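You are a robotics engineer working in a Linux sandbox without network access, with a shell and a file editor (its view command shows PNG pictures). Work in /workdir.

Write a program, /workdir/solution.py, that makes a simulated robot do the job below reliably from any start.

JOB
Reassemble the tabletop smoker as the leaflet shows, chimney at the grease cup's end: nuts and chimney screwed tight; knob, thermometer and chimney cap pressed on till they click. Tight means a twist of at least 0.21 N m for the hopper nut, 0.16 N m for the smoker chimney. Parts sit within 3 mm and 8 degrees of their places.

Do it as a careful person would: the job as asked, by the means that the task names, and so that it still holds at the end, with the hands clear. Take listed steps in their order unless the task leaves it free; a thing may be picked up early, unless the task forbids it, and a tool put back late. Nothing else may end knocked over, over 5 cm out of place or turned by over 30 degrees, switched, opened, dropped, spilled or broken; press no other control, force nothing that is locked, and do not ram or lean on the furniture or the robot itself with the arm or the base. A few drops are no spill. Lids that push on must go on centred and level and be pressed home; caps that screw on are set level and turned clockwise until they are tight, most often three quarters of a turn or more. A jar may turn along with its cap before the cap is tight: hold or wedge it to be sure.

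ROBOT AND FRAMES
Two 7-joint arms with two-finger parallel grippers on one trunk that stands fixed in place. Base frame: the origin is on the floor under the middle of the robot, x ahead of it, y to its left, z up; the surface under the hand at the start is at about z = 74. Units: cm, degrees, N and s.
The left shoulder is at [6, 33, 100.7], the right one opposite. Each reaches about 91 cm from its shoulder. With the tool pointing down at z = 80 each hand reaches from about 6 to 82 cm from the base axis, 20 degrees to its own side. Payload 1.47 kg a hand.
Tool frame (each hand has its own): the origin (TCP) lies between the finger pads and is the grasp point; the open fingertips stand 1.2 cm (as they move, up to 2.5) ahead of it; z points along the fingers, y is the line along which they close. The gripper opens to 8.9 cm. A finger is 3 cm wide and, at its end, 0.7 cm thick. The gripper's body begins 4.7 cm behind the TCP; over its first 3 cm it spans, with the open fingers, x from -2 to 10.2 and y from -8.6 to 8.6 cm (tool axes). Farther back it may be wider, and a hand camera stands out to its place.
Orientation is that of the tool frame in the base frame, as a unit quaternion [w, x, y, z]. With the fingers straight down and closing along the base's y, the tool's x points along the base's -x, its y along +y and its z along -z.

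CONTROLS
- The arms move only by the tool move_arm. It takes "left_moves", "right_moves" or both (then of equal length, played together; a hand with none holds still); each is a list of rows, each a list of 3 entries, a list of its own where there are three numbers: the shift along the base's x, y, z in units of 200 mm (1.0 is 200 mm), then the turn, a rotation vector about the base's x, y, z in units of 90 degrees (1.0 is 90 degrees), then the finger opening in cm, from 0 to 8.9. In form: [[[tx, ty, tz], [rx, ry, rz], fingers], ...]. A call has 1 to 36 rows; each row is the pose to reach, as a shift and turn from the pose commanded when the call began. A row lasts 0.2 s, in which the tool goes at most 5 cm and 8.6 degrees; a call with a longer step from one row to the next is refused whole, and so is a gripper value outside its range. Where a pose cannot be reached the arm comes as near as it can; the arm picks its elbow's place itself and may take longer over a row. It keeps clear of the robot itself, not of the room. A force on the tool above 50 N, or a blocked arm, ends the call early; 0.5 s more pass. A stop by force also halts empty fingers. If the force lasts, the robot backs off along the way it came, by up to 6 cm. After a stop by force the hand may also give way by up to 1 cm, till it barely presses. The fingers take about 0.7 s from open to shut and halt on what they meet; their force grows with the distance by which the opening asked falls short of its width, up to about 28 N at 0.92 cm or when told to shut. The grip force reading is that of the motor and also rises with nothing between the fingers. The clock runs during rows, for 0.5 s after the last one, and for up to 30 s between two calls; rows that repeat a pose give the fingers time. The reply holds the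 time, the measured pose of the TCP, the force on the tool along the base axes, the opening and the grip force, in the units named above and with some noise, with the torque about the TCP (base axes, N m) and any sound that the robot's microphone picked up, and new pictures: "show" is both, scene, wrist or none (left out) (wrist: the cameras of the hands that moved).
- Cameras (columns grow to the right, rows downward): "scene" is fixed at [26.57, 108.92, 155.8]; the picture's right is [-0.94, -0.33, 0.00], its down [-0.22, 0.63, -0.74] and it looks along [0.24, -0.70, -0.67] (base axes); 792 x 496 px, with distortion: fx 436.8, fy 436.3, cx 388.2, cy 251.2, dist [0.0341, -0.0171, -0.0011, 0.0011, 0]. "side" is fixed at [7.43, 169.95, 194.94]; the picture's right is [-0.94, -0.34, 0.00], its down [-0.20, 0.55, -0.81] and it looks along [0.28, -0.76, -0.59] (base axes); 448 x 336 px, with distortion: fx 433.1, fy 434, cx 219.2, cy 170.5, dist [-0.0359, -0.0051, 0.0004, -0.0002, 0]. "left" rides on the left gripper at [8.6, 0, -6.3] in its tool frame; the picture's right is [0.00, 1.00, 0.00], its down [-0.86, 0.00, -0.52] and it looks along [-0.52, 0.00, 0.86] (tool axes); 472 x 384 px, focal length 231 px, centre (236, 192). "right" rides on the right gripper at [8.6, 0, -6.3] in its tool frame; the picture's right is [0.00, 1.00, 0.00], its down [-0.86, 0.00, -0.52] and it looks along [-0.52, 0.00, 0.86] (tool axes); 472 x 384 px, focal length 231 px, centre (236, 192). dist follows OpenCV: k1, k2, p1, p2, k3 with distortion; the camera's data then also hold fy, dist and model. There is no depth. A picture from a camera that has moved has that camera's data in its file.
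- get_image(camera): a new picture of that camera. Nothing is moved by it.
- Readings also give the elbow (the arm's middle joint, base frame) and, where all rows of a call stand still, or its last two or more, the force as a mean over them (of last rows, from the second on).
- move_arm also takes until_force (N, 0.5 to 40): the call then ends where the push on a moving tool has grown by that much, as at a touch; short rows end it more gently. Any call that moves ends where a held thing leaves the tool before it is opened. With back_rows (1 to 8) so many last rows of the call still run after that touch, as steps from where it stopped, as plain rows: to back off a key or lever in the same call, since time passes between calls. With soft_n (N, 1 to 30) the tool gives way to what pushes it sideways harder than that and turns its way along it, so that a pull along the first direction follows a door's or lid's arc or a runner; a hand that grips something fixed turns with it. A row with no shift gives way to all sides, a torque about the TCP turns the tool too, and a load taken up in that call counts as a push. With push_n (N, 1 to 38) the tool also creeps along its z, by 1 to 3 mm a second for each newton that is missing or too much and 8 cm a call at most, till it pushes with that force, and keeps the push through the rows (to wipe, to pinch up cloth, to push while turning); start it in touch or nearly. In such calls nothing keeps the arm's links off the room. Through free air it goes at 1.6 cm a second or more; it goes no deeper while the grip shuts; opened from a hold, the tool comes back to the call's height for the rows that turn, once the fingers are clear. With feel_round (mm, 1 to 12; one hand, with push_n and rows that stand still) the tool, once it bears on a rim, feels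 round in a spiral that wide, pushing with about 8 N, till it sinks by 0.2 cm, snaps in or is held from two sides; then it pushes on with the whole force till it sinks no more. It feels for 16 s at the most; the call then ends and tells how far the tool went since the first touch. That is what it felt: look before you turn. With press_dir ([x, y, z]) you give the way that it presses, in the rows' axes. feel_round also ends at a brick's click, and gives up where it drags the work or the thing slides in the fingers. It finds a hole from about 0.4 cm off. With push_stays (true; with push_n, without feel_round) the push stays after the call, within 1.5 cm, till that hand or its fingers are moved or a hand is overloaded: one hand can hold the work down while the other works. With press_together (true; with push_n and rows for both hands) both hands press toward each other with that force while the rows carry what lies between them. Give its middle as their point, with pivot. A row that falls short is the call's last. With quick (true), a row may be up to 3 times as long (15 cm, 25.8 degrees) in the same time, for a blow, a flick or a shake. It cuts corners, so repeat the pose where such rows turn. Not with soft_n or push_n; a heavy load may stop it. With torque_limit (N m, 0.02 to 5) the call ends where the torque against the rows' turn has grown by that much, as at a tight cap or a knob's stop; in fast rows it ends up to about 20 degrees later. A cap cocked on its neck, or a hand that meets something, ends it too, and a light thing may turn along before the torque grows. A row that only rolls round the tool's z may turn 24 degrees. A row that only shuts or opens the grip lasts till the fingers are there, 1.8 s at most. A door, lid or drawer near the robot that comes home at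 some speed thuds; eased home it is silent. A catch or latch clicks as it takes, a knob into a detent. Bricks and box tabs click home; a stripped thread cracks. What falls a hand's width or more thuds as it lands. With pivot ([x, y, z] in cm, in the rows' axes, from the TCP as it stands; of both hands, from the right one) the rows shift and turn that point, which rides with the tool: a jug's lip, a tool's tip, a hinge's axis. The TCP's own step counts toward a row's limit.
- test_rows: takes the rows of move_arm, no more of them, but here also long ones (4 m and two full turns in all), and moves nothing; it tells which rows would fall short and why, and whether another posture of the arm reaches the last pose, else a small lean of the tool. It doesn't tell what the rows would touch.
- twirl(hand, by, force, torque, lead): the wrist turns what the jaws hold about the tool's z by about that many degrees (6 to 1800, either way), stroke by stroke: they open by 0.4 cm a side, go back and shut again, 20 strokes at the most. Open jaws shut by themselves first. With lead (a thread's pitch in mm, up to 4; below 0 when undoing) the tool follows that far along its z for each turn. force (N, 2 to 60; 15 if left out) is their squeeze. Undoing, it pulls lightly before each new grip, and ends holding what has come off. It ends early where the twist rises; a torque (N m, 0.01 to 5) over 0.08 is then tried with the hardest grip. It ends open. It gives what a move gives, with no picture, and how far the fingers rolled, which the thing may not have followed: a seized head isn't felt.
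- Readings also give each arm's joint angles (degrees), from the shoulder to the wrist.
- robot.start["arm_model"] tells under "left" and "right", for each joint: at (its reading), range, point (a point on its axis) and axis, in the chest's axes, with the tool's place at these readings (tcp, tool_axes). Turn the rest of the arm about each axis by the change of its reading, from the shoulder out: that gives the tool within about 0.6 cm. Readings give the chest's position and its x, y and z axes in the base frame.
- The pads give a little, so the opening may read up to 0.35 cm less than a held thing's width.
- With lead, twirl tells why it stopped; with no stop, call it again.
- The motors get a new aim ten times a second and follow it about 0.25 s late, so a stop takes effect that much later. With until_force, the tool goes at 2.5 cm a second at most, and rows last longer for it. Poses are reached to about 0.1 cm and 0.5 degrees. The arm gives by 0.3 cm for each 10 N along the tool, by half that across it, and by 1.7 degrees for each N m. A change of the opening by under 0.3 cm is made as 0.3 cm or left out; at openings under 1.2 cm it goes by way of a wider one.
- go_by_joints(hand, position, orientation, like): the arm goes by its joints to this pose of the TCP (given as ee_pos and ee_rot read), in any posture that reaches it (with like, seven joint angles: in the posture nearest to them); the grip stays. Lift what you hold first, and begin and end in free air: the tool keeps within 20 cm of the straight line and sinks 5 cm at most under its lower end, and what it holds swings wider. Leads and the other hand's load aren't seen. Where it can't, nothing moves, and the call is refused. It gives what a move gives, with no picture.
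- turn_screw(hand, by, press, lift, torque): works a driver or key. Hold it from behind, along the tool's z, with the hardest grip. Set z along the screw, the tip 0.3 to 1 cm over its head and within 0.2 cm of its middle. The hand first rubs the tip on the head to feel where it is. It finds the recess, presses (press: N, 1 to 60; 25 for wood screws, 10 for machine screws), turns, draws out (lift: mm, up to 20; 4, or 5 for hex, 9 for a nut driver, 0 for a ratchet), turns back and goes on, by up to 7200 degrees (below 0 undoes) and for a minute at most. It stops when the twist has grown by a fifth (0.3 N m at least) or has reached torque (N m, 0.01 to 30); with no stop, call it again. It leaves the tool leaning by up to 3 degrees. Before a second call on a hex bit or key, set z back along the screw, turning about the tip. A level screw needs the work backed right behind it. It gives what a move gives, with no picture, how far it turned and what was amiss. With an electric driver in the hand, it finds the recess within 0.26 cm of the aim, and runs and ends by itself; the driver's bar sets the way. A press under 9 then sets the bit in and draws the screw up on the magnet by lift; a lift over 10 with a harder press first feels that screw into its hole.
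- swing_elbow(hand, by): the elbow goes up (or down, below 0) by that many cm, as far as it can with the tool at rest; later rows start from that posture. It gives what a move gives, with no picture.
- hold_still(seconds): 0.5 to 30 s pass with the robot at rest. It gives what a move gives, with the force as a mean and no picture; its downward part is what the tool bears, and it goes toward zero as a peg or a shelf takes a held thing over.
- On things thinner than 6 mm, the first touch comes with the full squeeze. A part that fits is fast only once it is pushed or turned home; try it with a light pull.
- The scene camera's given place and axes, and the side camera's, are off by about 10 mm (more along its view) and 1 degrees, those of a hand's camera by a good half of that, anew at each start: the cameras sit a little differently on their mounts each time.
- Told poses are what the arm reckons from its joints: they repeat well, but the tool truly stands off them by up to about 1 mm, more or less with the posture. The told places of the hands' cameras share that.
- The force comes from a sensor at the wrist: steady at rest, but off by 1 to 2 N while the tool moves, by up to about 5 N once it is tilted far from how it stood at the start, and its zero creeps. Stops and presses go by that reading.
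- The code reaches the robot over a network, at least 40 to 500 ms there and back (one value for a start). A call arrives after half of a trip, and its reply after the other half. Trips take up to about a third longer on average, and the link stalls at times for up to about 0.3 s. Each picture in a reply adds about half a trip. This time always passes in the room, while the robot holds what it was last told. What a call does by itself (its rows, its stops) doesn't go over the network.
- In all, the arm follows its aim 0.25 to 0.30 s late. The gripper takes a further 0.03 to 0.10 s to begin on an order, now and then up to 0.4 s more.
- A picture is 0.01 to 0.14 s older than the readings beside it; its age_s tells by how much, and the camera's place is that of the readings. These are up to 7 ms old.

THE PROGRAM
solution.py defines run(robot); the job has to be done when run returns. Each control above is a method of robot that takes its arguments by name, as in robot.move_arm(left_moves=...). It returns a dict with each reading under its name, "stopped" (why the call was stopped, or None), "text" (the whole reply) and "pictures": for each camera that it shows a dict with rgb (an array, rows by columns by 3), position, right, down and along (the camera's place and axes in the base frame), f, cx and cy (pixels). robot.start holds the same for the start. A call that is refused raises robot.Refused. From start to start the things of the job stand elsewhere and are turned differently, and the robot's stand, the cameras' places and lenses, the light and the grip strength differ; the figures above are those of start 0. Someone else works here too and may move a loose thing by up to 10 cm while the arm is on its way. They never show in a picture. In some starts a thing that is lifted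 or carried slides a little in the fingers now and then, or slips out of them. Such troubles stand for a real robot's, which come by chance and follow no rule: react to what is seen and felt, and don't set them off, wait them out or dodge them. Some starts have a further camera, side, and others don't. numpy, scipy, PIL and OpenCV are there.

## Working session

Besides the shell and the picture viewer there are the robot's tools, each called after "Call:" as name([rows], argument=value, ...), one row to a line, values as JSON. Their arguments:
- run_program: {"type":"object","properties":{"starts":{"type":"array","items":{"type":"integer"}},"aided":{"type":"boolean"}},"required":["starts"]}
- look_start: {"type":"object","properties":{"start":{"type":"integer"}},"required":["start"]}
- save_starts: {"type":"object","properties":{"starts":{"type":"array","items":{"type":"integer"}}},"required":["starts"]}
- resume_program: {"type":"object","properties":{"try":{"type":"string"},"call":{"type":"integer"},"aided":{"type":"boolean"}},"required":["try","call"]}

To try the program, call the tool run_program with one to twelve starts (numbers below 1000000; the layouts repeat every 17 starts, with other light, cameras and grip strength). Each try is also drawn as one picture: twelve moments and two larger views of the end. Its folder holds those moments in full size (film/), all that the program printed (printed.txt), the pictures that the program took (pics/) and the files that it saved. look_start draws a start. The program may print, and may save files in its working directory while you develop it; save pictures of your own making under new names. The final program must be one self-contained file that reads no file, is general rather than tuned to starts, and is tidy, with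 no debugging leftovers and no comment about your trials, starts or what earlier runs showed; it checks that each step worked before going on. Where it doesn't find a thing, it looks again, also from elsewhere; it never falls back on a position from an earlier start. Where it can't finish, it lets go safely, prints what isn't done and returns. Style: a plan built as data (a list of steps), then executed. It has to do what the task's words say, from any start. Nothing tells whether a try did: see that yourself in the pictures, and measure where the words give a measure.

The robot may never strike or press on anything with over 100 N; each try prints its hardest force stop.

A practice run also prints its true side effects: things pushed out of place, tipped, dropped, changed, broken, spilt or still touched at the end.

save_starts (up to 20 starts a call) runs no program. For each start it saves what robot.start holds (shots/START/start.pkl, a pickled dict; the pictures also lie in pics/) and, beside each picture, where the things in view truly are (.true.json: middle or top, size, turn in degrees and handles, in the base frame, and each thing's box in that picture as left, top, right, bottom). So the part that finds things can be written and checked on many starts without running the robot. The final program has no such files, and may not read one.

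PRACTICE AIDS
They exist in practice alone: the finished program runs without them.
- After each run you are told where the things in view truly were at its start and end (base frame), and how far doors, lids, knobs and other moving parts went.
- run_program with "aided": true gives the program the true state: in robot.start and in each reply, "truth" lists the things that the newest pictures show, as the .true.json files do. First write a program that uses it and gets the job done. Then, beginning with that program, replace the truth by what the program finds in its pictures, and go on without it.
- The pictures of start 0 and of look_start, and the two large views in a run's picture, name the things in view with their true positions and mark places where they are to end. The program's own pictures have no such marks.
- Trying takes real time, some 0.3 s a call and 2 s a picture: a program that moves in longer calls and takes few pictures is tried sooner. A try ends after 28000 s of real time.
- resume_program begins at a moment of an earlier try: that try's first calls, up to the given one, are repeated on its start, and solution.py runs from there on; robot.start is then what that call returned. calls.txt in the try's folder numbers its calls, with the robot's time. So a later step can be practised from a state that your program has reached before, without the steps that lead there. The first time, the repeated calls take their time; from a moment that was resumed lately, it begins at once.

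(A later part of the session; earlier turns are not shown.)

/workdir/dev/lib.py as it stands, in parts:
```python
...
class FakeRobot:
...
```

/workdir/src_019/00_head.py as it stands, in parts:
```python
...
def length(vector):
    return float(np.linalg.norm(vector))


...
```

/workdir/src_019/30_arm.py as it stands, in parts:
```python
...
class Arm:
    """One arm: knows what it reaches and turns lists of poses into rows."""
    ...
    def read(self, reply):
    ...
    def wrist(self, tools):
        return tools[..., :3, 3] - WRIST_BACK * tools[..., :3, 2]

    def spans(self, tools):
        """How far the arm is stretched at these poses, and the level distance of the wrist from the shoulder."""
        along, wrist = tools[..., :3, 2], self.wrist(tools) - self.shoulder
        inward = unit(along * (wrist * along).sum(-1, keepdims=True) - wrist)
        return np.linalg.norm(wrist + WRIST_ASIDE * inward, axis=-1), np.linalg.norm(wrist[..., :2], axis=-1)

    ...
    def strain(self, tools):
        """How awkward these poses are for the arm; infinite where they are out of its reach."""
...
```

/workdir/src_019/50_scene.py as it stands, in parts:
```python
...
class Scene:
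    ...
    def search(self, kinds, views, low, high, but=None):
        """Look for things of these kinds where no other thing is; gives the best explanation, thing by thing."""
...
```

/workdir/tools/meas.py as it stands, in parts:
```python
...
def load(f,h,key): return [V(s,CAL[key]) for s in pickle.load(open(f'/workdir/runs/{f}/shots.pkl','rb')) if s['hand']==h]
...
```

```bash
cd /workdir; for s in 70 78; do echo == $s; n=$(grep -n 'SHORTFALL' runs/019_start$s/log.txt | head -1 | cut -d: -f1); grep -n 'SHORTFALL\|TROUBLE\|GAVEUP' runs/019_start$s/log.txt | cut -c1-200; done; for s in 68 69 71 72 73 74 75 76 77 79; do echo $s $(grep -c SHORTFALL runs/019_start$s/log.txt); done; grep -c OK /tmp/e0.txt /tmp/e1.txt; grep XX /tmp/e0.txt /tmp/e1.txt | cut -c9-200
```

```text
== 70
666:# TROUBLE the pot does not go into its place
844:# SHORTFALL right [ 8.9  9.1 -2.6] [ 5. -3. 11.] [  28.9   66.1   10.1   25.4 -150.6  -60.2  123.8]
846:# SHORTFALL right [ 8.8  9.  -2.5] [ 5. -3. 11.] [  29.    66.2   10.    25.4 -150.5  -60.1  123.8]
848:# SHORTFALL right [ 8.8  9.1 -2.5] [ 5. -3. 11.] [  29.    66.5    9.7   24.9 -150.2  -60.4  123.8]
849:# TROUBLE the right arm does not reach that far
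875:# SHORTFALL right [ 6.4 15.3 -5.1] [ 6. -3. 11.] [  23.8   63.7    4.3   25.4 -143.9  -66.9  119.4]
877:# SHORTFALL right [ 6.4 15.2 -5.1] [ 6. -3. 11.] [  23.7   63.8    4.4   25.4 -143.6  -66.9  119.3]
879:# SHORTFALL right [ 6.4 15.1 -5.1] [ 6. -3. 11.] [  24.    64.2    3.8   24.7 -143.   -66.9  119.4]
880:# TROUBLE the right arm does not reach that far
905:# SHORTFALL right [ 6.5 15.3 -5.1] [ 6. -3. 10.] [  21.8   64.3   15.9   24.8 -155.4  -65.9  122. ]
907:# SHORTFALL right [ 6.4 15.2 -5.1] [ 6. -3. 11.] [  22.1   64.7   15.3   24.  -154.9  -66.1  122. ]
909:# SHORTFALL right [ 6.4 15.1 -5.1] [ 6. -3. 11.] [  22.3   64.8   14.9   23.8 -154.6  -66.1  122.1]
910:# TROUBLE the right arm does not reach that far
936:# SHORTFALL right [ 6.4 15.4 -5.1] [ 6. -3. 11.] [  21.4   63.9   16.7   25.5 -156.   -65.6  122.1]
938:# SHORTFALL right [ 6.4 15.4 -5.1] [ 6. -3. 11.] [  21.    63.    17.1   27.4 -156.1  -64.8  121.7]
940:# SHORTFALL right [ 6.4 15.3 -5.2] [ 6. -3. 11.] [  21.7   64.3   16.2   24.8 -155.7  -65.7  122.2]
941:# TROUBLE the right arm does not reach that far
942:# GAVEUP the right arm does not reach that far
967:# TROUBLE the hood slipped out of the fingers
== 78
377:# TROUBLE the guard slipped out of the fingers
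456:# TROUBLE the cup slipped out of the fingers
481:# SHORTFALL right [-1.4 12.8 -2.6] [-3. -9.  2.] [ 43.2  22.6  50.  119.6 -70.   78.5 138.1]
483:# SHORTFALL right [-1.4 12.7 -2.6] [-3. -9.  2.] [ 43.2  22.6  50.  119.6 -70.   78.5 138.1]
487:# SHORTFALL right [-1.4 12.8 -2.9] [-3. -9.  2.] [ 43.   22.2  50.2 119.5 -69.7  78.5 137.8]
488:# TROUBLE the right arm does not reach that far
492:# SHORTFALL right [-1.4 12.8 -2.9] [-3. -9.  2.] [ 43.   22.2  50.2 119.5 -69.7  78.5 137.8]
494:# SHORTFALL right [-1.4 12.8 -2.9] [-3. -9.  2.] [ 43.   22.2  50.2 119.5 -69.7  78.5 137.8]
498:# SHORTFALL right [-1.4 12.8 -2.9] [-3. -9.  2.] [ 43.   22.2  50.2 119.5 -69.7  78.5 137.7]
499:# TROUBLE the right arm does not reach that far
503:# SHORTFALL right [-1.4 12.8 -2.9] [-3. -9.  2.] [ 43.   22.2  50.2 119.5 -69.7  78.5 137.8]
505:# SHORTFALL right [-1.4 12.8 -2.9] [-3. -9.  2.] [ 43.   22.2  50.2 119.5 -69.7  78.5 137.8]
509:# SHORTFALL right [-1.4 12.8 -2.9] [-3. -9.  2.] [ 43.   22.2  50.2 119.5 -69.7  78.5 137.8]
510:# TROUBLE the right arm does not reach that far
511:# GAVEUP the right arm does not reach that far
688:# TROUBLE the grate slipped out of the fingers
794:# TROUBLE the thermometer slipped out of the fingers
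68 0
69 0
71 0
72 0
73 3
74 0
75 0
76 0
77 0
79 0
/tmp/e0.txt:32
/tmp/e1.txt:32
txt:XX  6 chimney 3  [0.56 [36.4 68.9 75.8] t90 a0 None] REF score 0.55 [36.4 68.9 75.6] t90 None cost 7 13s None
txt:XX  10 plate 3  [0.52 [48.2 14.4 78.1] t120 a1 True] REF score 0.54 [48.1 14.4 78.3] t119 True cost 23 18s ([48.2, 14.4, 78.4], -80.0, 119)
txt:XX  12 thermometer 7  [0.53 [56.2  4.3 94.7] t58 a1 None] REF score 0.53 [56.3  4.3 94.7] t58 None cost 4 34s None
txt:XX  24 hood 17  [0.45 [94.  52.7 79.6] t0 a0 True] cost inf 15s ([94.1, 52.6, 79.5], -163.0, 0)
txt:XX  26 fan 3  [0.59 [ 47.9 -10.7  75. ] t90 a0 True] REF score 0.56 [ 47.9 -10.8  75. ] t90 True cost 18 5s ([47.8, -10.6, 75.2], 134.0, 86)
txt:XX  32 thermometer 7  [0.49 [48.9 38.6 75.9] t0 a0 None] REF score 0.53 [48.9 38.6 75.9] t0 None cost 3 9s None
txt:XX  40 thermometer 7  [0.49 [51.1 42.7 75.3] t57 a0 None] REF score 0.48 [51.1 42.6 75.2] t57 None cost 4 98s None
txt:XX  44 nut 6  [0.56 [ 40.3 -30.4  74.7] t0 a0 False] REF score 0.58 [ 40.3 -30.4  74.7] t0 False cost 2 15s ([29.8, -22.3, 74.7], 133.0, 0)
txt:XX  46 cup 17  [0.14 [44.7  9.9 89.6] t163 a1 False] [0.40 [43.   2.9 76.2] t90 a0 True] cost 22 113s ([43.0, 2.9, 76.2], 92.0, 90)
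txt:XX  50 cap 3  [0.67 [37.5 59.1 75.2] t0 a0 None] REF score 0.69 [37.4 59.  75.2] t0 None cost 0 1s None
txt:XX  58 hood 13  [0.08 [77.4 15.2 79.6] t0 a0 False] [0.09 [82.7 30.  79.6] t0 a0 False] 125s ([81.8, 25.2, 79.5], -102.0, 0)
txt:XX  66 thermometer 6  [0.52 [72.7 19.2 75.3] t57 a0 None] REF score 0.55 [72.8 19.1 75.1] t59 None cost 6 18s None
txt:XX  68 knob 3  [0.60 [ 52.5 -36.1  74.9] t180 a0 True] REF score 0.51 [ 52.4 -36.2  74.9] t180 True cost 29 3s ([52.4, -36.2, 74.9], 172.0, 180)
txt:XX  78 nut 3  [0.53 [ 28.4 -38.6  74.7] t0 a0 False] REF score 0.60 [ 28.4 -38.6  74.7] t0 False cost 12 4s ([59.2, -0.5, 89.2], 132.0, 0)
txt:XX  80 cup 7  [0.48 [37.1 26.5 76.2] t90 a0 True] cost inf 22s ([37.1, 26.5, 76.2], 1.0, 90)
txt:XX  92 thermometer 11  [0.40 [84.7  4.5 75.3] t57 a0 None] [0.45 [84.9  4.6 75. ] t57 a1 None] cost inf 32s None
txt:XX  96 cup 17  [0.15 [48.7 21.9 76.3] t158 a1 False] [0.10 [34.3  9.9 76.4] t180 a0 False] 49s ([44.0, 49.2, 76.4], -21.0, 0)
txt:XX  98 plate 17  [0.57 [59.9  8.1 78.2] t119 a1 True] cost inf 9s ([59.9, 8.1, 78.4], 81.0, 119)
txt:XX  3 plate 7  [0.50 [53.  21.3 78.3] t119 a1 True] REF score 0.53 [53.  21.3 78.2] t118 True cost 27 19s ([53.1, 21.3, 78.3], -79.0, 119)
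txt:XX  5 thermometer 17  [0.38 [61.3 10.9 94.8] t58 a1 None] [0.40 [61.3 10.9 94.9] t58 a1 None] REF score 0.52 [61.2 10.9 94.7] t59 None cost 8 60s None
txt:XX  7 fan 17  [0.59 [39.1 -9.3 75. ] t90 a0 True] cost inf 4s ([39.1, -9.3, 75.0], 83.0, 90)
txt:XX  13 chimney 3  [0.48 [41.2 64.1 75.8] t90 a0 None] REF score 0.49 [41.2 64.  75.8] t90 None cost 7 16s None
txt:XX  23 grate 3  [0.59 [66.9 17.7 88.9] t14 a1 True] REF score 0.54 [66.9 17.8 88.8] t13 True cost 13 100s ([67.0, 17.7, 88.7], 80.0, 13)
txt:XX  27 nut 12  [0.11 [64.8  3.6 78.7] t102 a1 False] [0.17 [ 92.  -17.9  78.4] t88 a1 False] 37s ([74.2, -10.5, 89.2], -28.0, 0)
txt:XX  33 fan 17  [0.40 [55.2  6.3 79.6] t38 a1 False] [0.32 [55.2  6.3 79.5] t39 a1 False] 50s ([36.0, 2.4, 76.8], 12.0, 0)
txt:XX  39 thermometer 17  [0.35 [57.8  5.  95.1] t87 a1 None] [0.31 [40.7  3.7 75.9] t180 a0 None] 61s None
txt:XX  41 chimney 3  [0.57 [32.8 58.5 75.8] t90 a0 None] REF score 0.56 [32.8 58.5 75.7] t90 None cost 9 4s None
txt:XX  47 pot 3  [0.26 [31.7 18.9 78.8] t168 a1 False] 37s ([31.6, 19.1, 75.8], 46.0, 0)
txt:XX  51 cap 3  [0.65 [43.8 46.8 75.2] t0 a0 None] REF score 0.64 [43.8 46.7 75.2] t0 None cost 0 1s None
txt:XX  59 thermometer 17  [0.47 [31.8  6.2 75.3] t57 a0 None] REF score 0.51 [31.8  6.2 75.2] t57 None cost 4 13s None
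txt:XX  67 chimney 3  [0.49 [38.2 72.4 75.8] t90 a0 None] REF score 0.46 [38.2 72.4 75.6] t91 None cost 8 14s None
txt:XX  75 hood 2  [0.53 [89.1 57.5 79.6] t0 a0 True] REF score 0.49 [89.1 57.4 79.6] t0 True cost 15 5s ([89.1, 57.4, 79.5], -69.0, 0)
txt:XX  83 hood 17  [0.07 [67.7 33.5 79.6] t0 a0 False] [0.08 [83.3 43.6 79.6] t0 a0 False] 107s ([78.9, 32.3, 78.4], -96.0, 145)
txt:XX  91 hood 17  [0.21 [75.2 19.9 84.2] t5 a1 False] [0.15 [78.1 19.5 80.8] t14 a1 False] 104s ([79.5, 19.5, 78.4], -96.0, 145)
txt:XX  95 hopper 17  [0.44 [ 65.8 -19.3  86.9] t54 a1 False] [0.35 [ 65.8 -19.3  86.9] t54 a1 False] 158s ([67.0, -33.2, 79.5], 82.0, 90)
txt:XX  97 pot 6  [0.53 [49.1 15.  75.8] t0 a0 False] REF score 0.48 [49.  15.  75.8] t0 False cost 3 5s ([46.8, 24.1, 75.8], 174.0, 180)
```

```bash
cd /workdir; sed -n 828,850p runs/019_start70/log.txt | cut -c1-420; echo; sed -n 456,490p runs/019_start78/log.txt | cut -c1-400; grep -B3 -A2 SHORTFALL runs/019_start73/log.txt | cut -c1-300 | head -20
```

```text
# HOST smoker edges 0.73 [-0.01  0.13 -0.02]
# CHECK grate 0.71 [-0.05 -0.13  0.  ] [ 0.   0.  -0.1]
# take grate right tilt 52 cost 9.7
571 [2698] move_arm {'right_moves': 10, 'quick': True} time_s: 1432.3 | ee_pos: [78.45, -43.09, 86.37] | wrist_force: [-0.7, -1.0, 0.3] | wrist_torque: [0.12, -0.05, 0.12] | opening: 8.89 | gripper_force: 0.0 | joint angles: [-30.9, 44.8, 19.1, 100.1, -37.4, -13.6, 12.6]
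572 [2701] move_arm {'right_moves': 2, 'show': 'wrist'} time_s: 1434.5 | ee_pos: [78.46, -43.19, 86.37] | wrist_force: [-0.5, -0.9, 0.6] | mean force: [-0.79, -0.96, 0.52] | wrist_torque: [0.12, 0.01, 0.12] | opening: 8.89 | gripper_force: 0.1 | joint angles: [-31.3, 45.0, 19.5, 100.0, -37.7, -13.5, 12.5]
573 [2703] move_arm {'right_moves': 2, 'quick': True} time_s: 1436.2 | ee_pos: [84.36, -42.63, 83.5] | wrist_force: [-0.6, -1.0, 0.5] | wrist_torque: [0.13, -0.01, 0.14] | opening: 8.89 | gripper_force: 0.1 | joint angles: [-27.6, 58.1, 21.3, 82.0, -36.4, -7.6, 9.3]
574 [2705] move_arm {'right_moves': 2, 'show': 'wrist'} time_s: 1437.5 | ee_pos: [84.35, -42.66, 83.46] | wrist_force: [-0.7, -1.1, 0.6] | mean force: [-0.61, -1.08, 0.55] | wrist_torque: [0.13, -0.01, 0.14] | opening: 8.89 | gripper_force: 0.1 | joint angles: [-27.5, 58.1, 21.1, 82.0, -36.4, -7.7, 9.4]
# REFINE grate score 0.77 moved [-0.03 -0.03  0.06] at [ 85.05 -42.64  75.32] tilt 0
575 [2707] move_arm {'right_moves': 4} time_s: 1439.6 | ee_pos: [84.35, -42.68, 83.46] | wrist_force: [-0.8, -1.0, 0.4] | mean force: [-0.57, -1.08, 0.38] | wrist_torque: [0.12, -0.03, 0.12] | opening: 4.99 | gripper_force: 0.1 | joint angles: [-27.6, 58.0, 21.3, 81.9, -36.4, -6.9, 9.2]
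576 [2710] move_arm {'right_moves': 14, 'until_force': 7} time_s: 1443.4 | ee_pos: [84.39, -42.75, 77.53] | wrist_force: [-0.9, -0.8, 0.4] | wrist_torque: [0.1, -0.04, 0.1] | opening: 4.99 | gripper_force: 0.0 | joint angles: [-24.6, 65.5, 17.3, 77.5, -35.3, -11.4, 8.5]
577 [2712] move_arm {'right_moves': 1} time_s: 1444.7 | ee_pos: [84.37, -42.74, 77.54] | wrist_force: [-0.3, -0.5, 0.5] | mean force: [-0.85, -0.72, 0.63] | wrist_torque: [-0.05, -0.04, 0.01] | opening: 3.41 | gripper_force: 23.7 | joint angles: [-24.7, 65.5, 17.5, 77.6, -35.4, -11.3, 8.5]
578 [2714] move_arm {'right_moves': 2, 'show': 'wrist'} time_s: 1446.0 | ee_pos: [84.36, -42.74, 77.54] | wrist_force: [-0.7, 0.2, 0.3] | mean force: [-1.05, -0.8, 1.33] | wrist_torque: [-0.17, -0.03, 0.11] | opening: 3.41 | gripper_force: 24.0 | joint angles: [-24.8, 65.5, 17.6, 77.6, -35.4, -11.3, 8.5]
# gap 3.41 of 3.40 force [-1.05 -0.8   1.33]
579 [2718] move_arm {'right_moves': 5, 'until_force': 15} time_s: 1448.3 | ee_pos: [84.38, -42.75, 79.48] | wrist_force: [-0.7, -0.8, -3.9] | wrist_torque: [0.1, -0.02, 0.1] | opening: 3.41 | gripper_force: 23.8 | joint angles: [-25.5, 62.8, 18.4, 79.3, -35.4, -10.0, 8.6]
580 [2732] move_arm {'right_moves': 36, 'quick': False} time_s: 1457.0 | ee_pos: [47.13, 6.77, 95.38] | wrist_force: [0.2, 0.0, -3.3] | wrist_torque: [-0.07, 0.02, 0.04] | opening: 3.41 | gripper_force: 24.1 | joint angles: [10.6, 23.3, 23.1, 97.7, -146.0, -32.5, 117.7]
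581 [2737] move_arm {'right_moves': 13, 'quick': False} time_s: 1460.2 | ee_pos: [56.07, 15.63, 95.01] | wrist_force: [0.0, 0.1, -3.4] | wrist_torque: [-0.08, -0.03, 0.01] | opening: 3.41 | gripper_force: 24.6 | joint angles: [28.9, 66.1, 10.1, 25.4, -150.6, -60.2, 123.8] | right hand out of reach, approached as far as the arm can: row 7 (row 7: the arm is stretched; short by 1.0 cm and 1.0 degrees)
# SHORTFALL right [ 8.9  9.1 -2.6] [ 5. -3. 11.] [  28.9   66.1   10.1   25.4 -150.6  -60.2  123.8]
582 [2740] move_arm {'right_moves': 5, 'quick': False} time_s: 1461.8 | ee_pos: [56.1, 15.66, 94.94] | wrist_force: [-0.3, 0.0, -3.4] | wrist_torque: [-0.09, -0.05, -0.03] | opening: 3.41 | gripper_force: 23.8 | joint angles: [29.0, 66.2, 10.0, 25.4, -150.5, -60.1, 123.8] | right hand out of reach, approached as far as the arm can: row 1 (row 1: the arm is stretched; short by 2.5 cm and 2.0 degrees)
# SHORTFALL right [ 8.8  9.  -2.5] [ 5. -3. 11.] [  29.    66.2   10.    25.4 -150.5  -60.1  123.8]
583 [2743] move_arm {'right_moves': 5, 'quick': False} time_s: 1463.2 | ee_pos: [56.14, 15.61, 94.91] | wrist_force: [-0.2, 0.1, -3.4] | wrist_torque: [-0.09, -0.04, -0.01] | opening: 3.41 | gripper_force: 24.1 | joint angles: [29.0, 66.5, 9.7, 24.9, -150.2, -60.4, 123.8] | right hand out of reach, approached as far as the arm can: row 1 (row 1: the arm is stretched; short by 2.5 cm and 2.0 degrees)
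# SHORTFALL right [ 8.8  9.1 -2.5] [ 5. -3. 11.] [  29.    66.5    9.7   24.9 -150.2  -60.4  123.8]
# TROUBLE the right arm does not reach that far
584 [2758] move_arm {'right_moves': 36, 'quick': False} time_s: 1472.5 | ee_pos: [63.83, -33.34, 82.31] | wrist_force: [-0.5, -1.0, -3.5] | wrist_torque: [0.13, 0.02, 0.1] | opening: 3.41 | gripper_force: 23.8 | joint angles: [-4.8, 27.1, -5.2, 134.2, -32.0, -29.3, 13.0]

# TROUBLE the cup slipped out of the fingers
327 [1453] move_arm {'left_moves': 6} time_s: 780.4 | ee_pos: [37.86, 26.07, 91.35] | wrist_force: [0.2, -0.1, -0.5] | wrist_torque: [0.05, 0.03, -0.01] | opening: 3.07 | gripper_force: 0.1 | joint angles: [-6.0, -30.0, 20.2, 153.8, 7.9, 50.3, -92.8]
328 [1455] move_arm {'left_moves': 5, 'quick': True} time_s: 782.4 | ee_pos: [35.21, 30.81, 90.66] | wrist_force: [0.1, -0.2, 0.2] | wrist_torque: [0.07, 0.06, -0.03] | opening: 8.89 | gripper_force: 0.1 | joint angles: [-7.1, -30.3, -9.4, 158.6, 31.6, 58.3, -113.8]
329 [1457] move_arm {'left_moves': 2, 'show': 'wrist'} time_s: 783.6 | ee_pos: [35.21, 30.81, 90.66] | wrist_force: [0.3, -0.7, 0.3] | mean force: [0.33, -0.58, 0.21] | wrist_torque: [0.14, 0.08, -0.04] | opening: 8.89 | gripper_force: 0.0 | joint angles: [-7.1, -30.3, -9.4, 158.6, 31.6, 58.3, -113.8]
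330 [1459] move_arm {'left_moves': 5, 'quick': True} time_s: 785.9 | ee_pos: [47.2, 27.66, 96.52] | wrist_force: [-0.1, -0.2, 0.5] | wrist_torque: [0.09, 0.05, -0.04] | opening: 8.89 | gripper_force: 0.0 | joint angles: [-1.1, -11.5, -6.0, 133.7, 34.7, 61.1, -105.0]
331 [1460] move_arm {'left_moves': 2, 'show': 'wrist'} time_s: 787.1 | ee_pos: [47.15, 27.69, 96.51] | wrist_force: [0.1, 0.0, 0.2] | mean force: [0.13, -0.05, 0.25] | wrist_torque: [0.04, 0.07, -0.05] | opening: 8.89 | gripper_force: 0.1 | joint angles: [-1.1, -11.6, -6.0, 133.9, 34.7, 61.1, -105.1]
332 [1462] move_arm {'left_moves': 5, 'quick': True} time_s: 789.2 | ee_pos: [44.02, 37.18, 95.35] | wrist_force: [0.0, -0.6, -0.4] | wrist_torque: [0.07, -0.05, 0.01] | opening: 8.89 | gripper_force: 0.1 | joint angles: [-14.9, -32.8, 4.0, 158.8, 36.5, 31.2, -58.6]
333 [1464] move_arm {'left_moves': 2, 'show': 'wrist'} time_s: 790.4 | ee_pos: [44.05, 37.12, 95.31] | wrist_force: [0.1, -0.2, -0.4] | mean force: [0.16, -0.28, -0.41] | wrist_torque: [0.04, -0.02, -0.02] | opening: 8.89 | gripper_force: 0.1 | joint angles: [-14.9, -32.8, 4.1, 158.8, 36.4, 31.1, -58.6]
# CHECK cup 0.30 [-0.7  -0.03  0.  ] [0. 0. 0.]
# FIND cup 0.42 [30.4 25.1 76.2] 90 False
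334 [1499] move_arm {'left_moves': 5, 'quick': True} time_s: 809.2 | ee_pos: [45.74, 9.49, 96.53] | wrist_force: [0.4, -0.2, -0.1] | wrist_torque: [0.05, 0.06, -0.05] | opening: 8.89 | gripper_force: 0.0 | joint angles: [-0.8, -20.2, 31.3, 146.1, 37.7, 24.5, -39.1]
335 [1502] move_arm {'left_moves': 2, 'show': 'wrist'} time_s: 811.2 | ee_pos: [45.68, 9.34, 96.53] | wrist_force: [0.4, -0.1, -0.1] | mean force: [0.42, -0.25, -0.04] | wrist_torque: [0.04, 0.06, -0.05] | opening: 8.89 | gripper_force: 0.0 | joint angles: [-0.7, -20.2, 31.6, 146.1, 37.6, 24.4, -38.8]
336 [1505] move_arm {'left_moves': 11, 'quick': True} time_s: 814.5 | ee_pos: [28.58, 41.82, 90.64] | wrist_force: [-0.1, -0.2, -0.7] | wrist_torque: [0.08, -0.03, 0.0] | opening: 8.89 | gripper_force: 0.1 | joint angles: [-49.8, -65.8, 56.8, 165.0, 21.1, 63.2, 74.8]
337 [1507] swing_elbow {'hand': 'left', 'by': 25} time_s: 816.2 | ee_pos: [28.63, 41.75, 90.65] | wrist_force: [0.4, -0.1, -0.8] | wrist_torque: [0.06, 0.05, 0.04] | opening: 8.89 | gripper_force: 0.1 | joint angles: [-12.8, -42.1, 17.8, 165.0, -21.2, 63.3, 110.7] | left hand out of reach, approached as far as the arm can: row 1
338 [1509] move_arm {'left_moves': 2, 'show': 'wrist'} time_s: 817.4 | ee_pos: [28.63, 41.74, 90.66] | wrist_force: [0.4, -0.2, -0.5] | mean force: [0.39, -0.15, -0.7] | wrist_torque: [0.06, 0.04, 0.04] | opening: 8.89 | gripper_force: 0.1 | joint angles: [-12.9, -42.1, 18.0, 165.0, -21.1, 63.3, 110.6]
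339 [1511] move_arm {'left_moves': 8, 'quick': True} time_s: 820.1 | ee_pos: [54.25, 33.71, 96.37] | wrist_force: [0.3, -0.3, -0.2] | wrist_torque: [0.04, 0.02, -0.01] | opening: 8.89 | gripper_force: 0.0 | joint angles: [11.2, -9.6, -11.8, 134.4, -3.0, 35.6, 1.2]
340 [1513] move_arm {'left_moves': 2, 'show': 'wrist'} time_s: 821.3 | ee_pos: [54.22, 33.71, 96.3] | wrist_force: [0.5, -0.4, -0.2] | mean force: [0.45, -0.47, -0.25] | wrist_torque: [0.07, 0.06, -0.01] | opening: 8.89 | gripper_force: 0.0 | joint angles: [11.1, -9.7, -11.8, 134.7, -2.9, 35.3, 1.3]
341 [1516] move_arm {'left_moves': 8, 'quick': True} time_s: 824.1 | ee_pos: [28.58, 10.79, 91.01] | wrist_force: [0.2, 0.1, -0.5] | wrist_torque: [-0.03, 0.07, -0.04] | opening: 8.84 | gripper_force: 0.1 | joint angles: [52.1, -37.7, -24.3, 164.2, 21.9, 41.5, -84.7]
342 [1517] swing_elbow {'hand': 'left', 'by': 25} time_s: 825.3 | ee_pos: [28.59, 10.79, 91.01] | wrist_force: [0.4, -0.2, -0.5] | wrist_torque: [0.0, 0.11, -0.06] | opening: 8.89 | gripper_force: 0.0 | joint angles: [44.8, -35.9, -16.5, 163.6, 28.9, 43.5, -89.9] | left hand out of reach, approached as far as the arm can: row 1
343 [1519] move_arm {'left_moves': 2, 'show': 'wrist'} time_s: 826.5 | ee_pos: [28.59, 10.79, 91.02] | wrist_force: [0.5, -0.2, -0.5] | mean force: [0.45, -0.19, -0.5] | wrist_torque: [0.0, 0.12, -0.06] | opening: 8.89 | gripper_force: 0.0 | joint angles: [44.9, -35.9, -16.6, 163.6, 28.9, 43.5, -89.9]
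# CHECK cup 0.23 [ 0.35 -0.12  0.  ] [0. 0. 0.]
# FIND cup 0.43 [30.4 25.1 76.2] 90 False
# take cup right tilt 60 cost 15.3
344 [1583] move_arm {'left_moves': 9, 'quick': True} time_s: 854.9 | ee_pos: [31.89, 57.98, 104.03] | wrist_force: [0.2, 0.3, 0.0] | wrist_torque: [-0.02, 0.04, 0.0] | opening: 8.89 | gripper_force: 0.0 | joint angles: [-18.5, -24.9, -20.9, 127.2, -8.8, 76.6, -15.3]
345 [1593] move_arm {'right_moves': 15, 'quick': True} time_s: 860.0 | ee_pos: [23.91, 13.18, 88.91] | wrist_force: [-0.4, -0.5, -0.5] | wrist_torque: [0.04, -0.1, 0.05] | opening: 8.89 | gripper_force: 0.1 | joint angles: [43.2, 22.6, 50.0, 119.6, -70.0, 78.5, 138.1] | right hand out of reach, approached as far as the arm can: row 13 (row 13: the arm would meet the other arm; short by 1.6 cm and 
# SHORTFALL right [-1.4 12.8 -2.6] [-3. -9.  2.] [ 43.2  22.6  50.  119.6 -70.   78.5 138.1]
346 [1595] move_arm {'right_moves': 3, 'quick': True} time_s: 861.0 | ee_pos: [23.91, 13.19, 88.91] | wrist_force: [-0.4, -0.4, -0.2] | wrist_torque: [0.04, -0.06, 0.03] | opening: 8.89 | gripper_force: 0.1 | joint angles: [43.2, 22.6, 50.0, 119.6, -70.0, 78.5, 138.1] | right hand out of reach, approached as far as the arm can: row 1 (row 1: the arm would meet the other arm; short by 4.4 cm and 3.
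# SHORTFALL right [-1.4 12.7 -2.6] [-3. -9.  2.] [ 43.2  22.6  50.  119.6 -70.   78.5 138.1]
347 [1596] move_arm {'right_moves': 2} time_s: 862.0 | ee_pos: [23.93, 13.17, 89.24] | wrist_force: [-0.5, -0.3, -0.3] | wrist_torque: [0.01, -0.08, 0.02] | opening: 8.89 | gripper_force: 0.1 | joint angles: [43.0, 22.2, 50.2, 119.5, -69.7, 78.5, 137.7] | right hand out of reach, approached as far as the arm can: row 1 (row 1: the arm would meet the other arm; short by 2.6 cm and 0.0 degrees)
348 go_by_joints REFUSED it found no way there; nothing moved
349 [1598] move_arm {'right_moves': 3, 'quick': True} time_s: 863.3 | ee_pos: [23.93, 13.17, 89.23] | wrist_force: [-0.4, -0.4, -0.4] | wrist_torque: [0.02, -0.08, 0.03] | opening: 8.89 | gripper_force: 0.1 | joint angles: [43.0, 22.2, 50.2, 119.5, -69.7, 78.5, 137.8] | right hand out of reach, approached as far as the arm can: row 1 (row 1: the arm would meet the other arm; short by 4.4 cm and 3.
# SHORTFALL right [-1.4 12.8 -2.9] [-3. -9.  2.] [ 43.   22.2  50.2 119.5 -69.7  78.5 137.8]
# TROUBLE the right arm does not reach that far
350 [1600] move_arm {'right_moves': 6} time_s: 864.3 | ee_pos: [23.93, 13.18, 89.23] | wrist_force: [-0.5, -0.4, -0.2] | wrist_torque: [0.02, -0.07, 0.03] | opening: 8.89 | gripper_force: 0.0 | joint angles: [43.0, 22.2, 50.2, 119.5, -69.7, 78.5, 137.8] | right hand out of reach, approached as far as the arm can: row 1 (row 1: the arm would meet the other arm; short by 1.0 cm and 0.0 degrees)
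# take cup right tilt 60 cost 14.7
45 [405] move_arm {'left_moves': 2, 'show': 'wrist'} time_s: 112.4 | ee_pos: [66.0, 70.79, 97.68] | wrist_force: [0.4, 0.0, -0.1] | mean force: [0.37, 0.06, -0.11] | wrist_torque: [0.02, 0.05, 0.0] | opening: 8.88 | gripper_force: 0.0 | joint angles: [-42.3, 39.3, 11.8, 65.0, 2.3, 62.2, 145.2]
46 [409] move_arm {'left_moves': 11, 'quick': True} time_s: 115.5 | ee_pos: [76.19, 24.17, 94.99] | wrist_force: [0.2, 1.0, -0.6] | wrist_torque: [-0.06, -0.01, -0.02] | opening: 8.88 | gripper_force: 0.0 | joint angles: [48.0, 77.9, -99.3, 66.6, 83.6, 86.7, 175.5] | left hand out of reach, approach
47 [412] swing_elbow {'hand': 'left', 'by': 25} time_s: 116.6 | ee_pos: [76.19, 24.15, 95.04] | wrist_force: [0.2, 0.0, -0.2] | wrist_torque: [0.02, 0.01, 0.0] | opening: 8.88 | gripper_force: 0.1 | joint angles: [47.9, 77.6, -99.0, 66.4, 83.5, 86.8, 175.5] | left hand out of reach, approached as fa
# SHORTFALL left [  1.5 -11.6   2.5] [ 0. -0.  4.] [ 47.9  77.6 -99.   66.4  83.5  86.8 175.5]
48 [414] move_arm {'left_moves': 3, 'quick': True} time_s: 117.6 | ee_pos: [76.2, 24.06, 95.03] | wrist_force: [0.3, 0.1, -0.2] | wrist_torque: [0.0, 0.02, -0.01] | opening: 8.88 | gripper_force: 0.1 | joint angles: [47.3, 80.6, -103.5, 66.3, 88.0, 89.6, 175.5] | left hand out of reach, approached a
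49 [415] swing_elbow {'hand': 'left', 'by': 25} time_s: 118.7 | ee_pos: [76.2, 24.04, 95.04] | wrist_force: [0.3, 0.1, -0.2] | wrist_torque: [0.01, 0.02, -0.01] | opening: 8.88 | gripper_force: 0.1 | joint angles: [47.3, 80.6, -103.4, 66.3, 88.0, 89.6, 175.5] | left hand out of reach, approached as 
# SHORTFALL left [  1.5 -11.5   2.5] [ 0. -0.  4.] [  47.3   80.6 -103.4   66.3   88.    89.6  175.5]
50 [416] move_arm {'left_moves': 2} time_s: 119.6 | ee_pos: [76.14, 23.91, 95.71] | wrist_force: [0.4, 0.0, -0.3] | wrist_torque: [0.01, 0.02, -0.01] | opening: 8.88 | gripper_force: 0.0 | joint angles: [47.2, 79.8, -103.5, 65.7, 87.6, 90.0, 175.2] | left hand out of reach, approached as far as the 
51 [418] go_by_joints {'hand': 'left', 'position': [76.14, 23.91, 95.71], 'orientation': [0.142, -0.132, 0.981, 0.017], 'like': [9.70631333155888, 79.8, -0.0, 65.7, 0.0, 90.0, 175.2]} time_s: 120.7 | ee_pos: [76.14, 23.89, 95.7] | wrist_force: [0.3, 0.0, -0.2] | wrist_torque: [0.01, 0.02, 0.0] | ope
52 [419] move_arm {'left_moves': 3, 'quick': True} time_s: 121.8 | ee_pos: [76.19, 23.67, 95.68] | wrist_force: [0.2, 0.1, -0.2] | wrist_torque: [-0.01, 0.01, -0.01] | opening: 8.88 | gripper_force: 0.0 | joint angles: [46.6, 82.0, -106.8, 65.4, 91.1, 92.2, 175.6] | left hand out of reach, approache
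53 [421] swing_elbow {'hand': 'left', 'by': 25} time_s: 122.9 | ee_pos: [76.16, 23.62, 95.69] | wrist_force: [0.2, 0.0, -0.3] | wrist_torque: [0.03, 0.02, 0.01] | opening: 8.88 | gripper_force: 0.1 | joint angles: [47.1, 80.4, -104.2, 65.5, 88.4, 90.5, 175.6] | left hand out of reach, approached as 
# SHORTFALL left [  1.5 -11.1   1.8] [ 0. -0.  5.] [  47.1   80.4 -104.2   65.5   88.4   90.5  175.6]
54 [425] move_arm {'left_moves': 10, 'quick': True} time_s: 125.8 | ee_pos: [24.63, 52.37, 90.65] | wrist_force: [-0.1, -0.1, -0.6] | wrist_torque: [0.09, -0.02, -0.01] | opening: 8.88 | gripper_force: 0.1 | joint angles: [85.3, 93.5, -110.2, 160.2, 50.8, 77.5, 44.4]
55 [427] swing_elbow {'hand': 'left', 'by': 25} time_s: 127.8 | ee_pos: [24.63, 52.35, 90.62] | wrist_force: [-0.3, 0.0, -0.2] | wrist_torque: [0.04, -0.03, -0.02] | opening: 8.88 | gripper_force: 0.1 | joint angles: [125.0, 42.7, -147.6, 164.0, -11.9, 54.7, 97.1]
```

```bash
cd /workdir; python - <<'E'
import glob,re,collections
import numpy as np
for run in ('016','017','018','019'):
  for d in sorted(glob.glob(f'runs/{run}_start*')):
    try: L=open(d+'/log.txt').read().split('\n')
    except: continue
    cur='survey'; out=collections.OrderedDict()
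    for l in L:
        if l.startswith('# take'): cur=' '.join(l.split()[2:6:1]).replace(' tilt ','').replace(' right','R').replace(' left','L')
        m=re.search(r'joint angles: \[([^\]]*)\]',l)
        if m:
            j=np.array(eval(m[1]))
            if j[5]<0:
                o=out.setdefault(cur,[0,0]); o[0]=min(o[0],j[5]); o[1]=max(o[1],abs(j[4]))
    print(d[5:],sum('SHORTFALL' in l for l in L),' '.join(f'{k}:{v[0]:.0f}/{v[1]:.0f}' for k,v in out.items()))
E
python - <<'E'
import pickle
d=pickle.load(open('/workdir/shots/0/start.pkl','rb'))
import numpy as np; np.set_printoptions(suppress=True,precision=2)
m=d['arm_model']['right']
for k,v in m.items(): print(k,np.array(v).tolist())
E
grep -l test_rows old/* dev/* tools/* 2>/dev/null | head; grep -h test_rows runs/00*/log.txt 2>/dev/null | head -3 | cut -c1-400
```

```text
017_start34 0 survey:-13/62 chimneyL60:-92/176 capL0:-90/168
017_start36 0 survey:-12/76 grateR52:-14/33 hoodL58:-5/4 thermometerL5:-10/30
017_start37 0 survey:-12/60 thermometerL30:-19/55 hoodL47:-5/67 chimneyL40:-3/164
017_start39 0 survey:-13/57
017_start40 0 survey:-11/68
017_start41 0 survey:-12/51 plateR30:-29/54 chimneyL40:-5/45
017_start42 0 survey:-13/94
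017_start45 0 survey:-12/93
017_start46 0 survey:-12/71 thermometerR35:-27/140 nutR35:-39/57
017_start47 0 survey:-12/69
017_start49 0 survey:-12/94 plateR30:-20/25
017_start50 0 survey:-13/92 thermometerR32:-1/82 plateR59:-8/19 plateR63:-34/56 grateR52:-62/44 chimneyL60:-51/62
018_start51 0 survey:-13/67 potL58:-36/65 potL54:-35/66 potL32:-18/34 potL51:-3/14
018_start52 0 survey:-12/60
018_start53 0 survey:-12/62 knobL10:-34/25 motorR35:-26/65 grateR52:-14/39 hoodL58:-5/9
018_start54 0 survey:-13/75 thermometerL30:-5/134 nutR20:-5/63 hoodL47:-4/43 chimneyL40:-46/54
018_start55 0 survey:-14/72
018_start58 0 survey:-12/95 plateR25:-12/10
018_start59 0 survey:-13/58
018_start61 0 survey:-12/61 motorL25:-8/41
018_start63 0 survey:-12/60 thermometerR35:-37/63 knobR60:-4/15 fanR50:-48/29 nutR35:-40/58
018_start64 6 survey:-14/69
018_start66 0 survey:-12/67 plateR30:-19/18
018_start67 5 survey:-12/82 cupL40:-30/49
019_start68 0 survey:-12/58
019_start69 0 survey:-12/54 motorR0:-35/41
019_start70 12 survey:-13/55 motorR35:-19/5 grateR52:-67/156 hoodL58:-77/167 capL8:-77/167
019_start71 0 survey:-11/81 hoodL47:-6/16 chimneyL40:-1/144
019_start72 0 survey:-13/72
019_start73 3 survey:-13/58
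019_start74 0 survey:-13/92 motorR30:-6/18
019_start75 0 survey:-12/67 plateR30:-28/52 chimneyL40:-4/42
019_start76 0 survey:-13/63
019_start77 0 survey:-10/90 chimneyL40:-55/15
019_start78 9 survey:-13/66 thermometerL10:-68/36 thermometerL0:-61/176 thermometerL43:-56/117
019_start79 0 survey:-14/79
at [72.69, -46.81, -38.83, 122.56, -27.39, 96.38, -139.38]
range [[-175.0, 175.0], [-116.0, 118.0], [-175.0, 175.0], [-3.0, 181.0], [-175.0, 175.0], [-95.0, 178.0], [-175.0, 175.0]]
point [[6.0, -33.0, 0.0], [6.0, -33.0, 0.0], [-0.36, -53.39, 20.05], [3.62, -51.7, 23.04], [31.22, -32.77, 33.65], [31.22, -32.77, 33.65], [36.99, -27.83, 23.94]]
axis [[0.0, 0.0, 1.0], [-0.9547, 0.2976, 0.0], [-0.217, -0.696, 0.6845], [-0.6159, 0.6416, 0.4572], [0.7551, 0.6463, 0.1102], [-0.6503, 0.7597, -0.0001], [-0.0006, -0.0007, -1.0]]
slides [False, False, False, False, False, False, False]
tcp [36.98, -27.84, 8.97]
tool_axes [[-1.0, 0.001, 0.0006], [0.001, 1.0, -0.0007], [-0.0006, -0.0007, -1.0]]
dev/e2.py
```

```bash
cd /workdir; export OMP_NUM_THREADS=1 OPENBLAS_NUM_THREADS=1; cat tools/logs.py; python - <<'E'
from dev.lib import *
L=[x for x in read('/workdir/runs/019_start78') if x[0]!='keep']
rb=FakeRobot(L[0][2]); a=Arm(rb,'right')
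for i in (345,):
    a.read(L[i][2]); print(a.pose.round(2),'wrist',a.wrist(a.pose).round(1),'elbow',a.elbow, L[i][2]['left_elbow'], a.spans(a.pose), a.strain(a.pose)); print(L[i][2]['text'][-200:])
# nearest approach of the wrist to the other shoulder over all runs
for d in sorted(glob.glob('runs/01[89]_start*')):
    L=[x for x in read(d) if x[0]!='keep' and isinstance(x[2],dict)]; rb=FakeRobot(L[0][2]); A=[Arm(rb,h) for h in('left','right')]; best=(99,); b2=(99,)
    for n,k,r in L:
        for a,o in (A,A[::-1]):
            a.read(r); w=a.wrist(a.pose)
            best=min(best,(round(min(length(p-o.shoulder) for p in np.linspace(w,a.pose[:3,3],6)),1),a.side,w.round().tolist()))
            b2=min(b2,(round(length(w[:2]),1),a.side,w.round().tolist()))
    print(d[5:],best,b2,[r['text'].split('(row')[-1][:50] for n,k,r in L if 'would meet' in r['text']][:1])
E
sed -n 1,12p dev/e2.py | cut -c1-200
```

```text
import pickle, cv2, glob, json, numpy as np
def read(path):
    out=[]
    with open(path if path.endswith('.pkl') else path+'/log.pkl','rb') as f:
        while True:
            try: n,k,d=pickle.load(f)
            except (EOFError,pickle.UnpicklingError): break
            out.append((n,k,d))
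    return out
def decode(d):
    d=dict(d); d['pictures']={c:{**p,'rgb':cv2.imdecode(p['rgb'],1)} for c,p in d['pictures'].items()}; return d
def survey(s):
    return glob.glob(f'/workdir/runs/009_start{s}') + glob.glob(f'/workdir/runs/01[01]_start{s}')
def truth(s):
    out={}
    for f in glob.glob(f'/workdir/shots/{s%17}/**/*.true.json',recursive=True):
        t=json.load(open(f))
        for o in (t if isinstance(t,list) else t.get('things',t)): out[(o['name'],tuple(o.get('middle',o.get('top'))))]=o
    return list(out.values())
[[ 0.62 -0.13  0.77 23.91]
 [-0.11 -0.99 -0.08 13.18]
 [ 0.77 -0.03 -0.63 88.91]
 [ 0.    0.    0.    1.  ]] wrist [  4.9  15.2 104.5] elbow [ 13.7  -20.21 126.48] [-2.1, 32.31, 129.3] (np.float64(40.85403910900778), np.float64(48.20109715968078)) 3.8925039572230187
; short by 1.6 cm and 1.0 degrees)
right joints allow a turn about the tool's z of: [40.0, -310.0]
chest position: [-0.01, -0.01, 100.7]
chest axes: [[1.0, 0.0, 0.0], [0.0, 1.0, 0.0], [0.0, 0.0, 1.0]]
018_start51 (33.8, 'right', [36.0, 25.0, 115.0]) (18.4, 'left', [17.0, 8.0, 112.0]) []
018_start52 (38.4, 'left', [21.0, 2.0, 98.0]) (18.0, 'right', [16.0, -8.0, 112.0]) []
018_start53 (46.9, 'left', [40.0, 4.0, 114.0]) (24.9, 'left', [21.0, 13.0, 118.0]) []
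018_start54 (36.1, 'right', [37.0, 14.0, 112.0]) (26.8, 'left', [23.0, 14.0, 112.0]) []
018_start55 (39.6, 'right', [38.0, 20.0, 121.0]) (24.6, 'right', [22.0, -12.0, 112.0]) []
018_start58 (44.3, 'left', [33.0, 15.0, 112.0]) (20.1, 'left', [17.0, 11.0, 115.0]) []
018_start59 (37.6, 'right', [37.0, 20.0, 117.0]) (19.7, 'left', [18.0, 8.0, 112.0]) []
018_start61 (38.2, 'right', [38.0, 25.0, 121.0]) (23.2, 'left', [21.0, 10.0, 112.0]) []
018_start63 (32.9, 'right', [34.0, 17.0, 100.0]) (30.3, 'right', [28.0, -12.0, 102.0]) []
018_start64 (43.2, 'right', [46.0, 14.0, 122.0]) (17.9, 'right', [10.0, -15.0, 102.0]) [" 6: the arm would meet the robot's body; short by "]
018_start66 (33.4, 'right', [36.0, 19.0, 105.0]) (16.2, 'right', [15.0, -7.0, 112.0]) []
018_start67 (35.0, 'right', [34.0, 13.0, 113.0]) (25.2, 'right', [22.0, -13.0, 112.0]) []
019_start68 (34.1, 'right', [36.0, 25.0, 115.0]) (38.7, 'left', [37.0, 11.0, 113.0]) []
019_start69 (30.7, 'left', [16.0, -5.0, 92.0]) (16.6, 'left', [16.0, -5.0, 90.0]) []
019_start70 (46.9, 'left', [39.0, -12.0, 126.0]) (33.3, 'right', [31.0, -12.0, 111.0]) []
019_start71 (36.0, 'right', [37.0, 14.0, 112.0]) (29.6, 'left', [26.0, 14.0, 112.0]) []
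019_start72 (38.5, 'right', [24.0, -0.0, 113.0]) (21.6, 'left', [19.0, 10.0, 112.0]) []
019_start73 (37.0, 'right', [38.0, 25.0, 122.0]) (21.8, 'right', [17.0, -14.0, 110.0]) []
019_start74 (29.9, 'right', [25.0, 12.0, 112.0]) (20.6, 'right', [20.0, -4.0, 111.0]) []
019_start75 (46.5, 'left', [36.0, 3.0, 115.0]) (29.8, 'right', [22.0, -20.0, 110.0]) []
019_start76 (37.7, 'right', [38.0, 20.0, 117.0]) (28.5, 'right', [27.0, -10.0, 111.0]) []
019_start77 (41.0, 'right', [40.0, 20.0, 121.0]) (31.5, 'right', [31.0, -4.0, 115.0]) []
019_start78 (18.3, 'right', [5.0, 15.0, 105.0]) (15.9, 'right', [5.0, 15.0, 105.0]) [' 13: the arm would meet the other arm; short by 1.']
019_start79 (38.1, 'right', [31.0, 5.0, 110.0]) (26.3, 'right', [26.0, -2.0, 112.0]) []
def run(robot):
    import pickle
    rng=np.random.default_rng(int(abs(robot.start['left_ee_pos'][1])*100)); out=[]
    arms={s:Arm(robot,s) for s in('left','right')}
    Q=dict(step=7,angle=15,quick=True)
    for a in arms.values(): a.move([frame([40,a.sign*45,105],tool_axes(180))],**Q)
    for i in range(420):
        a=arms[('left','right')[i%2]]
        mode=rng.integers(3)
        while True:
            x,y=rng.uniform(20,95),rng.uniform(-65,75); r=np.hypot(x-6,y-a.shoulder[1]); az=bearing([x-6,y-a.shoulder[1]])
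            if (mode==0 and r<38) or (mode==1 and 62<r<88) or (mode==2 and r<70): break
```

```bash
cd /workdir; export OMP_NUM_THREADS=1 OPENBLAS_NUM_THREADS=1; python - <<'E'
from dev.lib import *
L=[x for x in read('/workdir/runs/018_start64') if x[0]!='keep' and isinstance(x[2],dict)]
rb=FakeRobot(L[0][2]); a=Arm(rb,'right')
for n,k,r in L:
    if 'would meet' in r['text']: a.read(r); print(a.pose[:3,3].round(1),a.pose[:3,2].round(2),'wrist',a.wrist(a.pose).round(1),'elbow',a.elbow,r['text'].split('(row')[-1][:70])
E
grep -h 'would meet' runs/*/log.txt | sed 's/.*(row [0-9]*: //' | cut -c1-40 | sort | uniq -c | sort -rn | head; grep -B1 -A6 SHORTFALL runs/018_start67/log.txt | cut -c1-330 | head -14
```

```text
[ 32.2 -58.  104.1] [-0.  0. -1.] wrist [ 32.2 -58.  128.8] elbow [ -2.61 -33.3  129.21]  6: the arm would meet the robot's body; short by 3.6 cm and 9.0 degre
[ 32.1 -58.  104.1] [-0.  0. -1.] wrist [ 32.2 -58.  128.8] elbow [ -2.61 -33.3  129.21]  1: the arm would meet the robot's body; short by 4.4 cm and 9.0 degre
[ 32.1 -58.  104.1] [-0.  0. -1.] wrist [ 32.2 -58.  128.8] elbow [ -2.61 -33.3  129.21]  1: the arm would meet the robot's body; short by 3.0 cm and 4.0 degre
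[ 32.1 -58.  104.1] [-0.  0. -1.] wrist [ 32.2 -58.  128.8] elbow [ -2.61 -33.3  129.21]  1: the arm would meet the robot's body; short by 4.1 cm and 6.0 degre
[ 32.1 -57.9 104.1] [-0.  0. -1.] wrist [ 32.2 -58.  128.8] elbow [ -2.61 -33.3  129.21]  1: the arm would meet the robot's body; short by 1.6 cm and 2.0 degre
     21 the arm would meet the other arm; short 
      5 the arm would meet the robot's body; sho
316 [2101] move_arm {'left_moves': 1, 'quick': True} time_s: 850.5 | ee_pos: [61.47, -25.48, 92.07] | wrist_force: [0.4, 10.0, 11.8] | wrist_torque: [0.26, -0.49, 0.22] | opening: 8.93 | gripper_force: 0.6 | joint angles: [26.8, 60.1, 42.4, 55.7, -54.7, 47.1, 31.7] | stops so far: 1, the hardest at 50 N
# SHORTFALL left [-0.6 -0.4 -1.4] [ 0.  1. -1.] [ 26.8  60.1  42.4  55.7 -54.7  47.1  31.7]
317 [2104] move_arm {'left_moves': 1, 'quick': True} time_s: 851.5 | ee_pos: [61.45, -25.55, 92.04] | wrist_force: [0.1, 17.0, 24.3] | wrist_torque: [0.64, -0.97, 0.45] | opening: 8.93 | gripper_force: 1.0 | joint angles: [27.4, 60.4, 42.1, 54.7, -54.6, 47.7, 31.0] | stops so far: 1, the hardest at 50 N
# SHORTFALL left [-0.6 -0.4 -1.4] [-1.  2. -1.] [ 27.4  60.4  42.1  54.7 -54.6  47.7  31. ]
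318 [2110] move_arm {'left_moves': 2} time_s: 853.6 | ee_pos: [60.32, -26.39, 95.19] | wrist_force: [0.1, 1.1, -0.9] | wrist_torque: [-0.18, -0.03, -0.06] | opening: 8.88 | gripper_force: 0.1 | joint angles: [28.7, 60.1, 44.8, 49.7, -49.7, 53.3, 25.2] | stops so far: 1, the hardest at 50 N
319 [2113] go_by_joints {'hand': 'left', 'position': [60.32, -26.39, 95.19], 'orientation': [0.099, 0.905, -0.338, 0.24], 'like': [48.39185926234856, 60.1, 0.0, 49.7, -0.0, 53.3, 25.2]} time_s: 855.3 | ee_pos: [60.26, -26.45, 95.11] | wrist_force: [0.1, 1.6, -1.1] | wrist_torque: [-0.25, -0.04, -0.09] | opening: 8.88 | gripper_f
320 [2115] move_arm {'left_moves': 1, 'quick': True} time_s: 856.2 | ee_pos: [61.49, -25.68, 92.57] | wrist_force: [1.7, 4.9, 15.1] | wrist_torque: [0.43, -0.33, -0.03] | opening: 8.93 | gripper_force: 0.1 | joint angles: [44.4, 52.8, 5.6, 57.9, -14.7, 37.8, 15.7] | stops so far: 1, the hardest at 50 N
# SHORTFALL left [-0.6 -0.2 -1.9] [ 0.  2. -0.] [ 44.4  52.8   5.6  57.9 -14.7  37.8  15.7]
# CHECK hopper 0.08 [0.8  0.56 0.  ] [ 0.   0.  -0.3]
# FIND hopper [(0.25, array([ 66.4, -31.6,  76.2]), 41, False), (0.0, array([ 65.7, -15.1,  81.3]), 0, False), (0.43, array([ 67.7, -30.7,  76.7]), 45, True), (0.34, array([ 73.8, -29.6,  81.5]), 5, True), (0.11, array([ 66. , -15.1,  80.4]), 3, True)]
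321 [2177] move_arm {'left_moves': 12, 'quick': True} time_s: 874.4 | ee_pos: [59.3, -11.88, 91.21] | wrist_force: [1.2, 1.2, -1.4] | wrist_torque: [-0.21, -0.1, -0.03] | opening: 8.88 | gripper_force: 0.0 | joint angles: [39.3, 30.1, 1.8, 96.2, -14.5, 26.1, 24.3] | stops so far: 2, the hardest at 50 N | stopped in row 4 (left h
322 [2185] move_arm {'left_moves': 14, 'quick': True} time_s: 878.1 | ee_pos: [81.03, 50.0, 96.64] | wrist_force: [0.0, 0.1, -0.8] | wrist_torque: [-0.02, -0.08, -0.06] | opening: 8.88 | gripper_force: 0.1 | joint angles: [-5.1, 41.1, -10.3, 71.2, 3.4, 37.3, 6.5] | stops so far: 2, the hardest at 50 N
323 [2190] move_arm {'left_moves': 2, 'show': 'wrist'} time_s: 880.0 | ee_pos: [81.03, 50.23, 96.72] | wrist_force: [-0.3, 1.3, -1.5] | mean force: [-0.15, 1.35, -1.1] | wrist_torque: [-0.12, -0.15, -0.12] | opening: 8.88 | gripper_force: 0.0 | joint angles: [-5.1, 41.2, -10.4, 71.0, 3.3, 37.3, 6.6] | stops so far: 2, the hardes
324 [2194] move_arm {'left_moves': 9, 'quick': True} time_s: 882.8 | ee_pos: [31.97, 57.87, 103.96] | wrist_force: [0.0, 0.9, -1.1] | wrist_torque: [-0.13, 0.01, 0.0] | opening: 8.88 | gripper_force: 0.1 | joint angles: [-19.2, -25.2, -20.3, 127.7, -8.5, 76.1, -15.5] | stops so far: 2, the hardest at 50 N
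```

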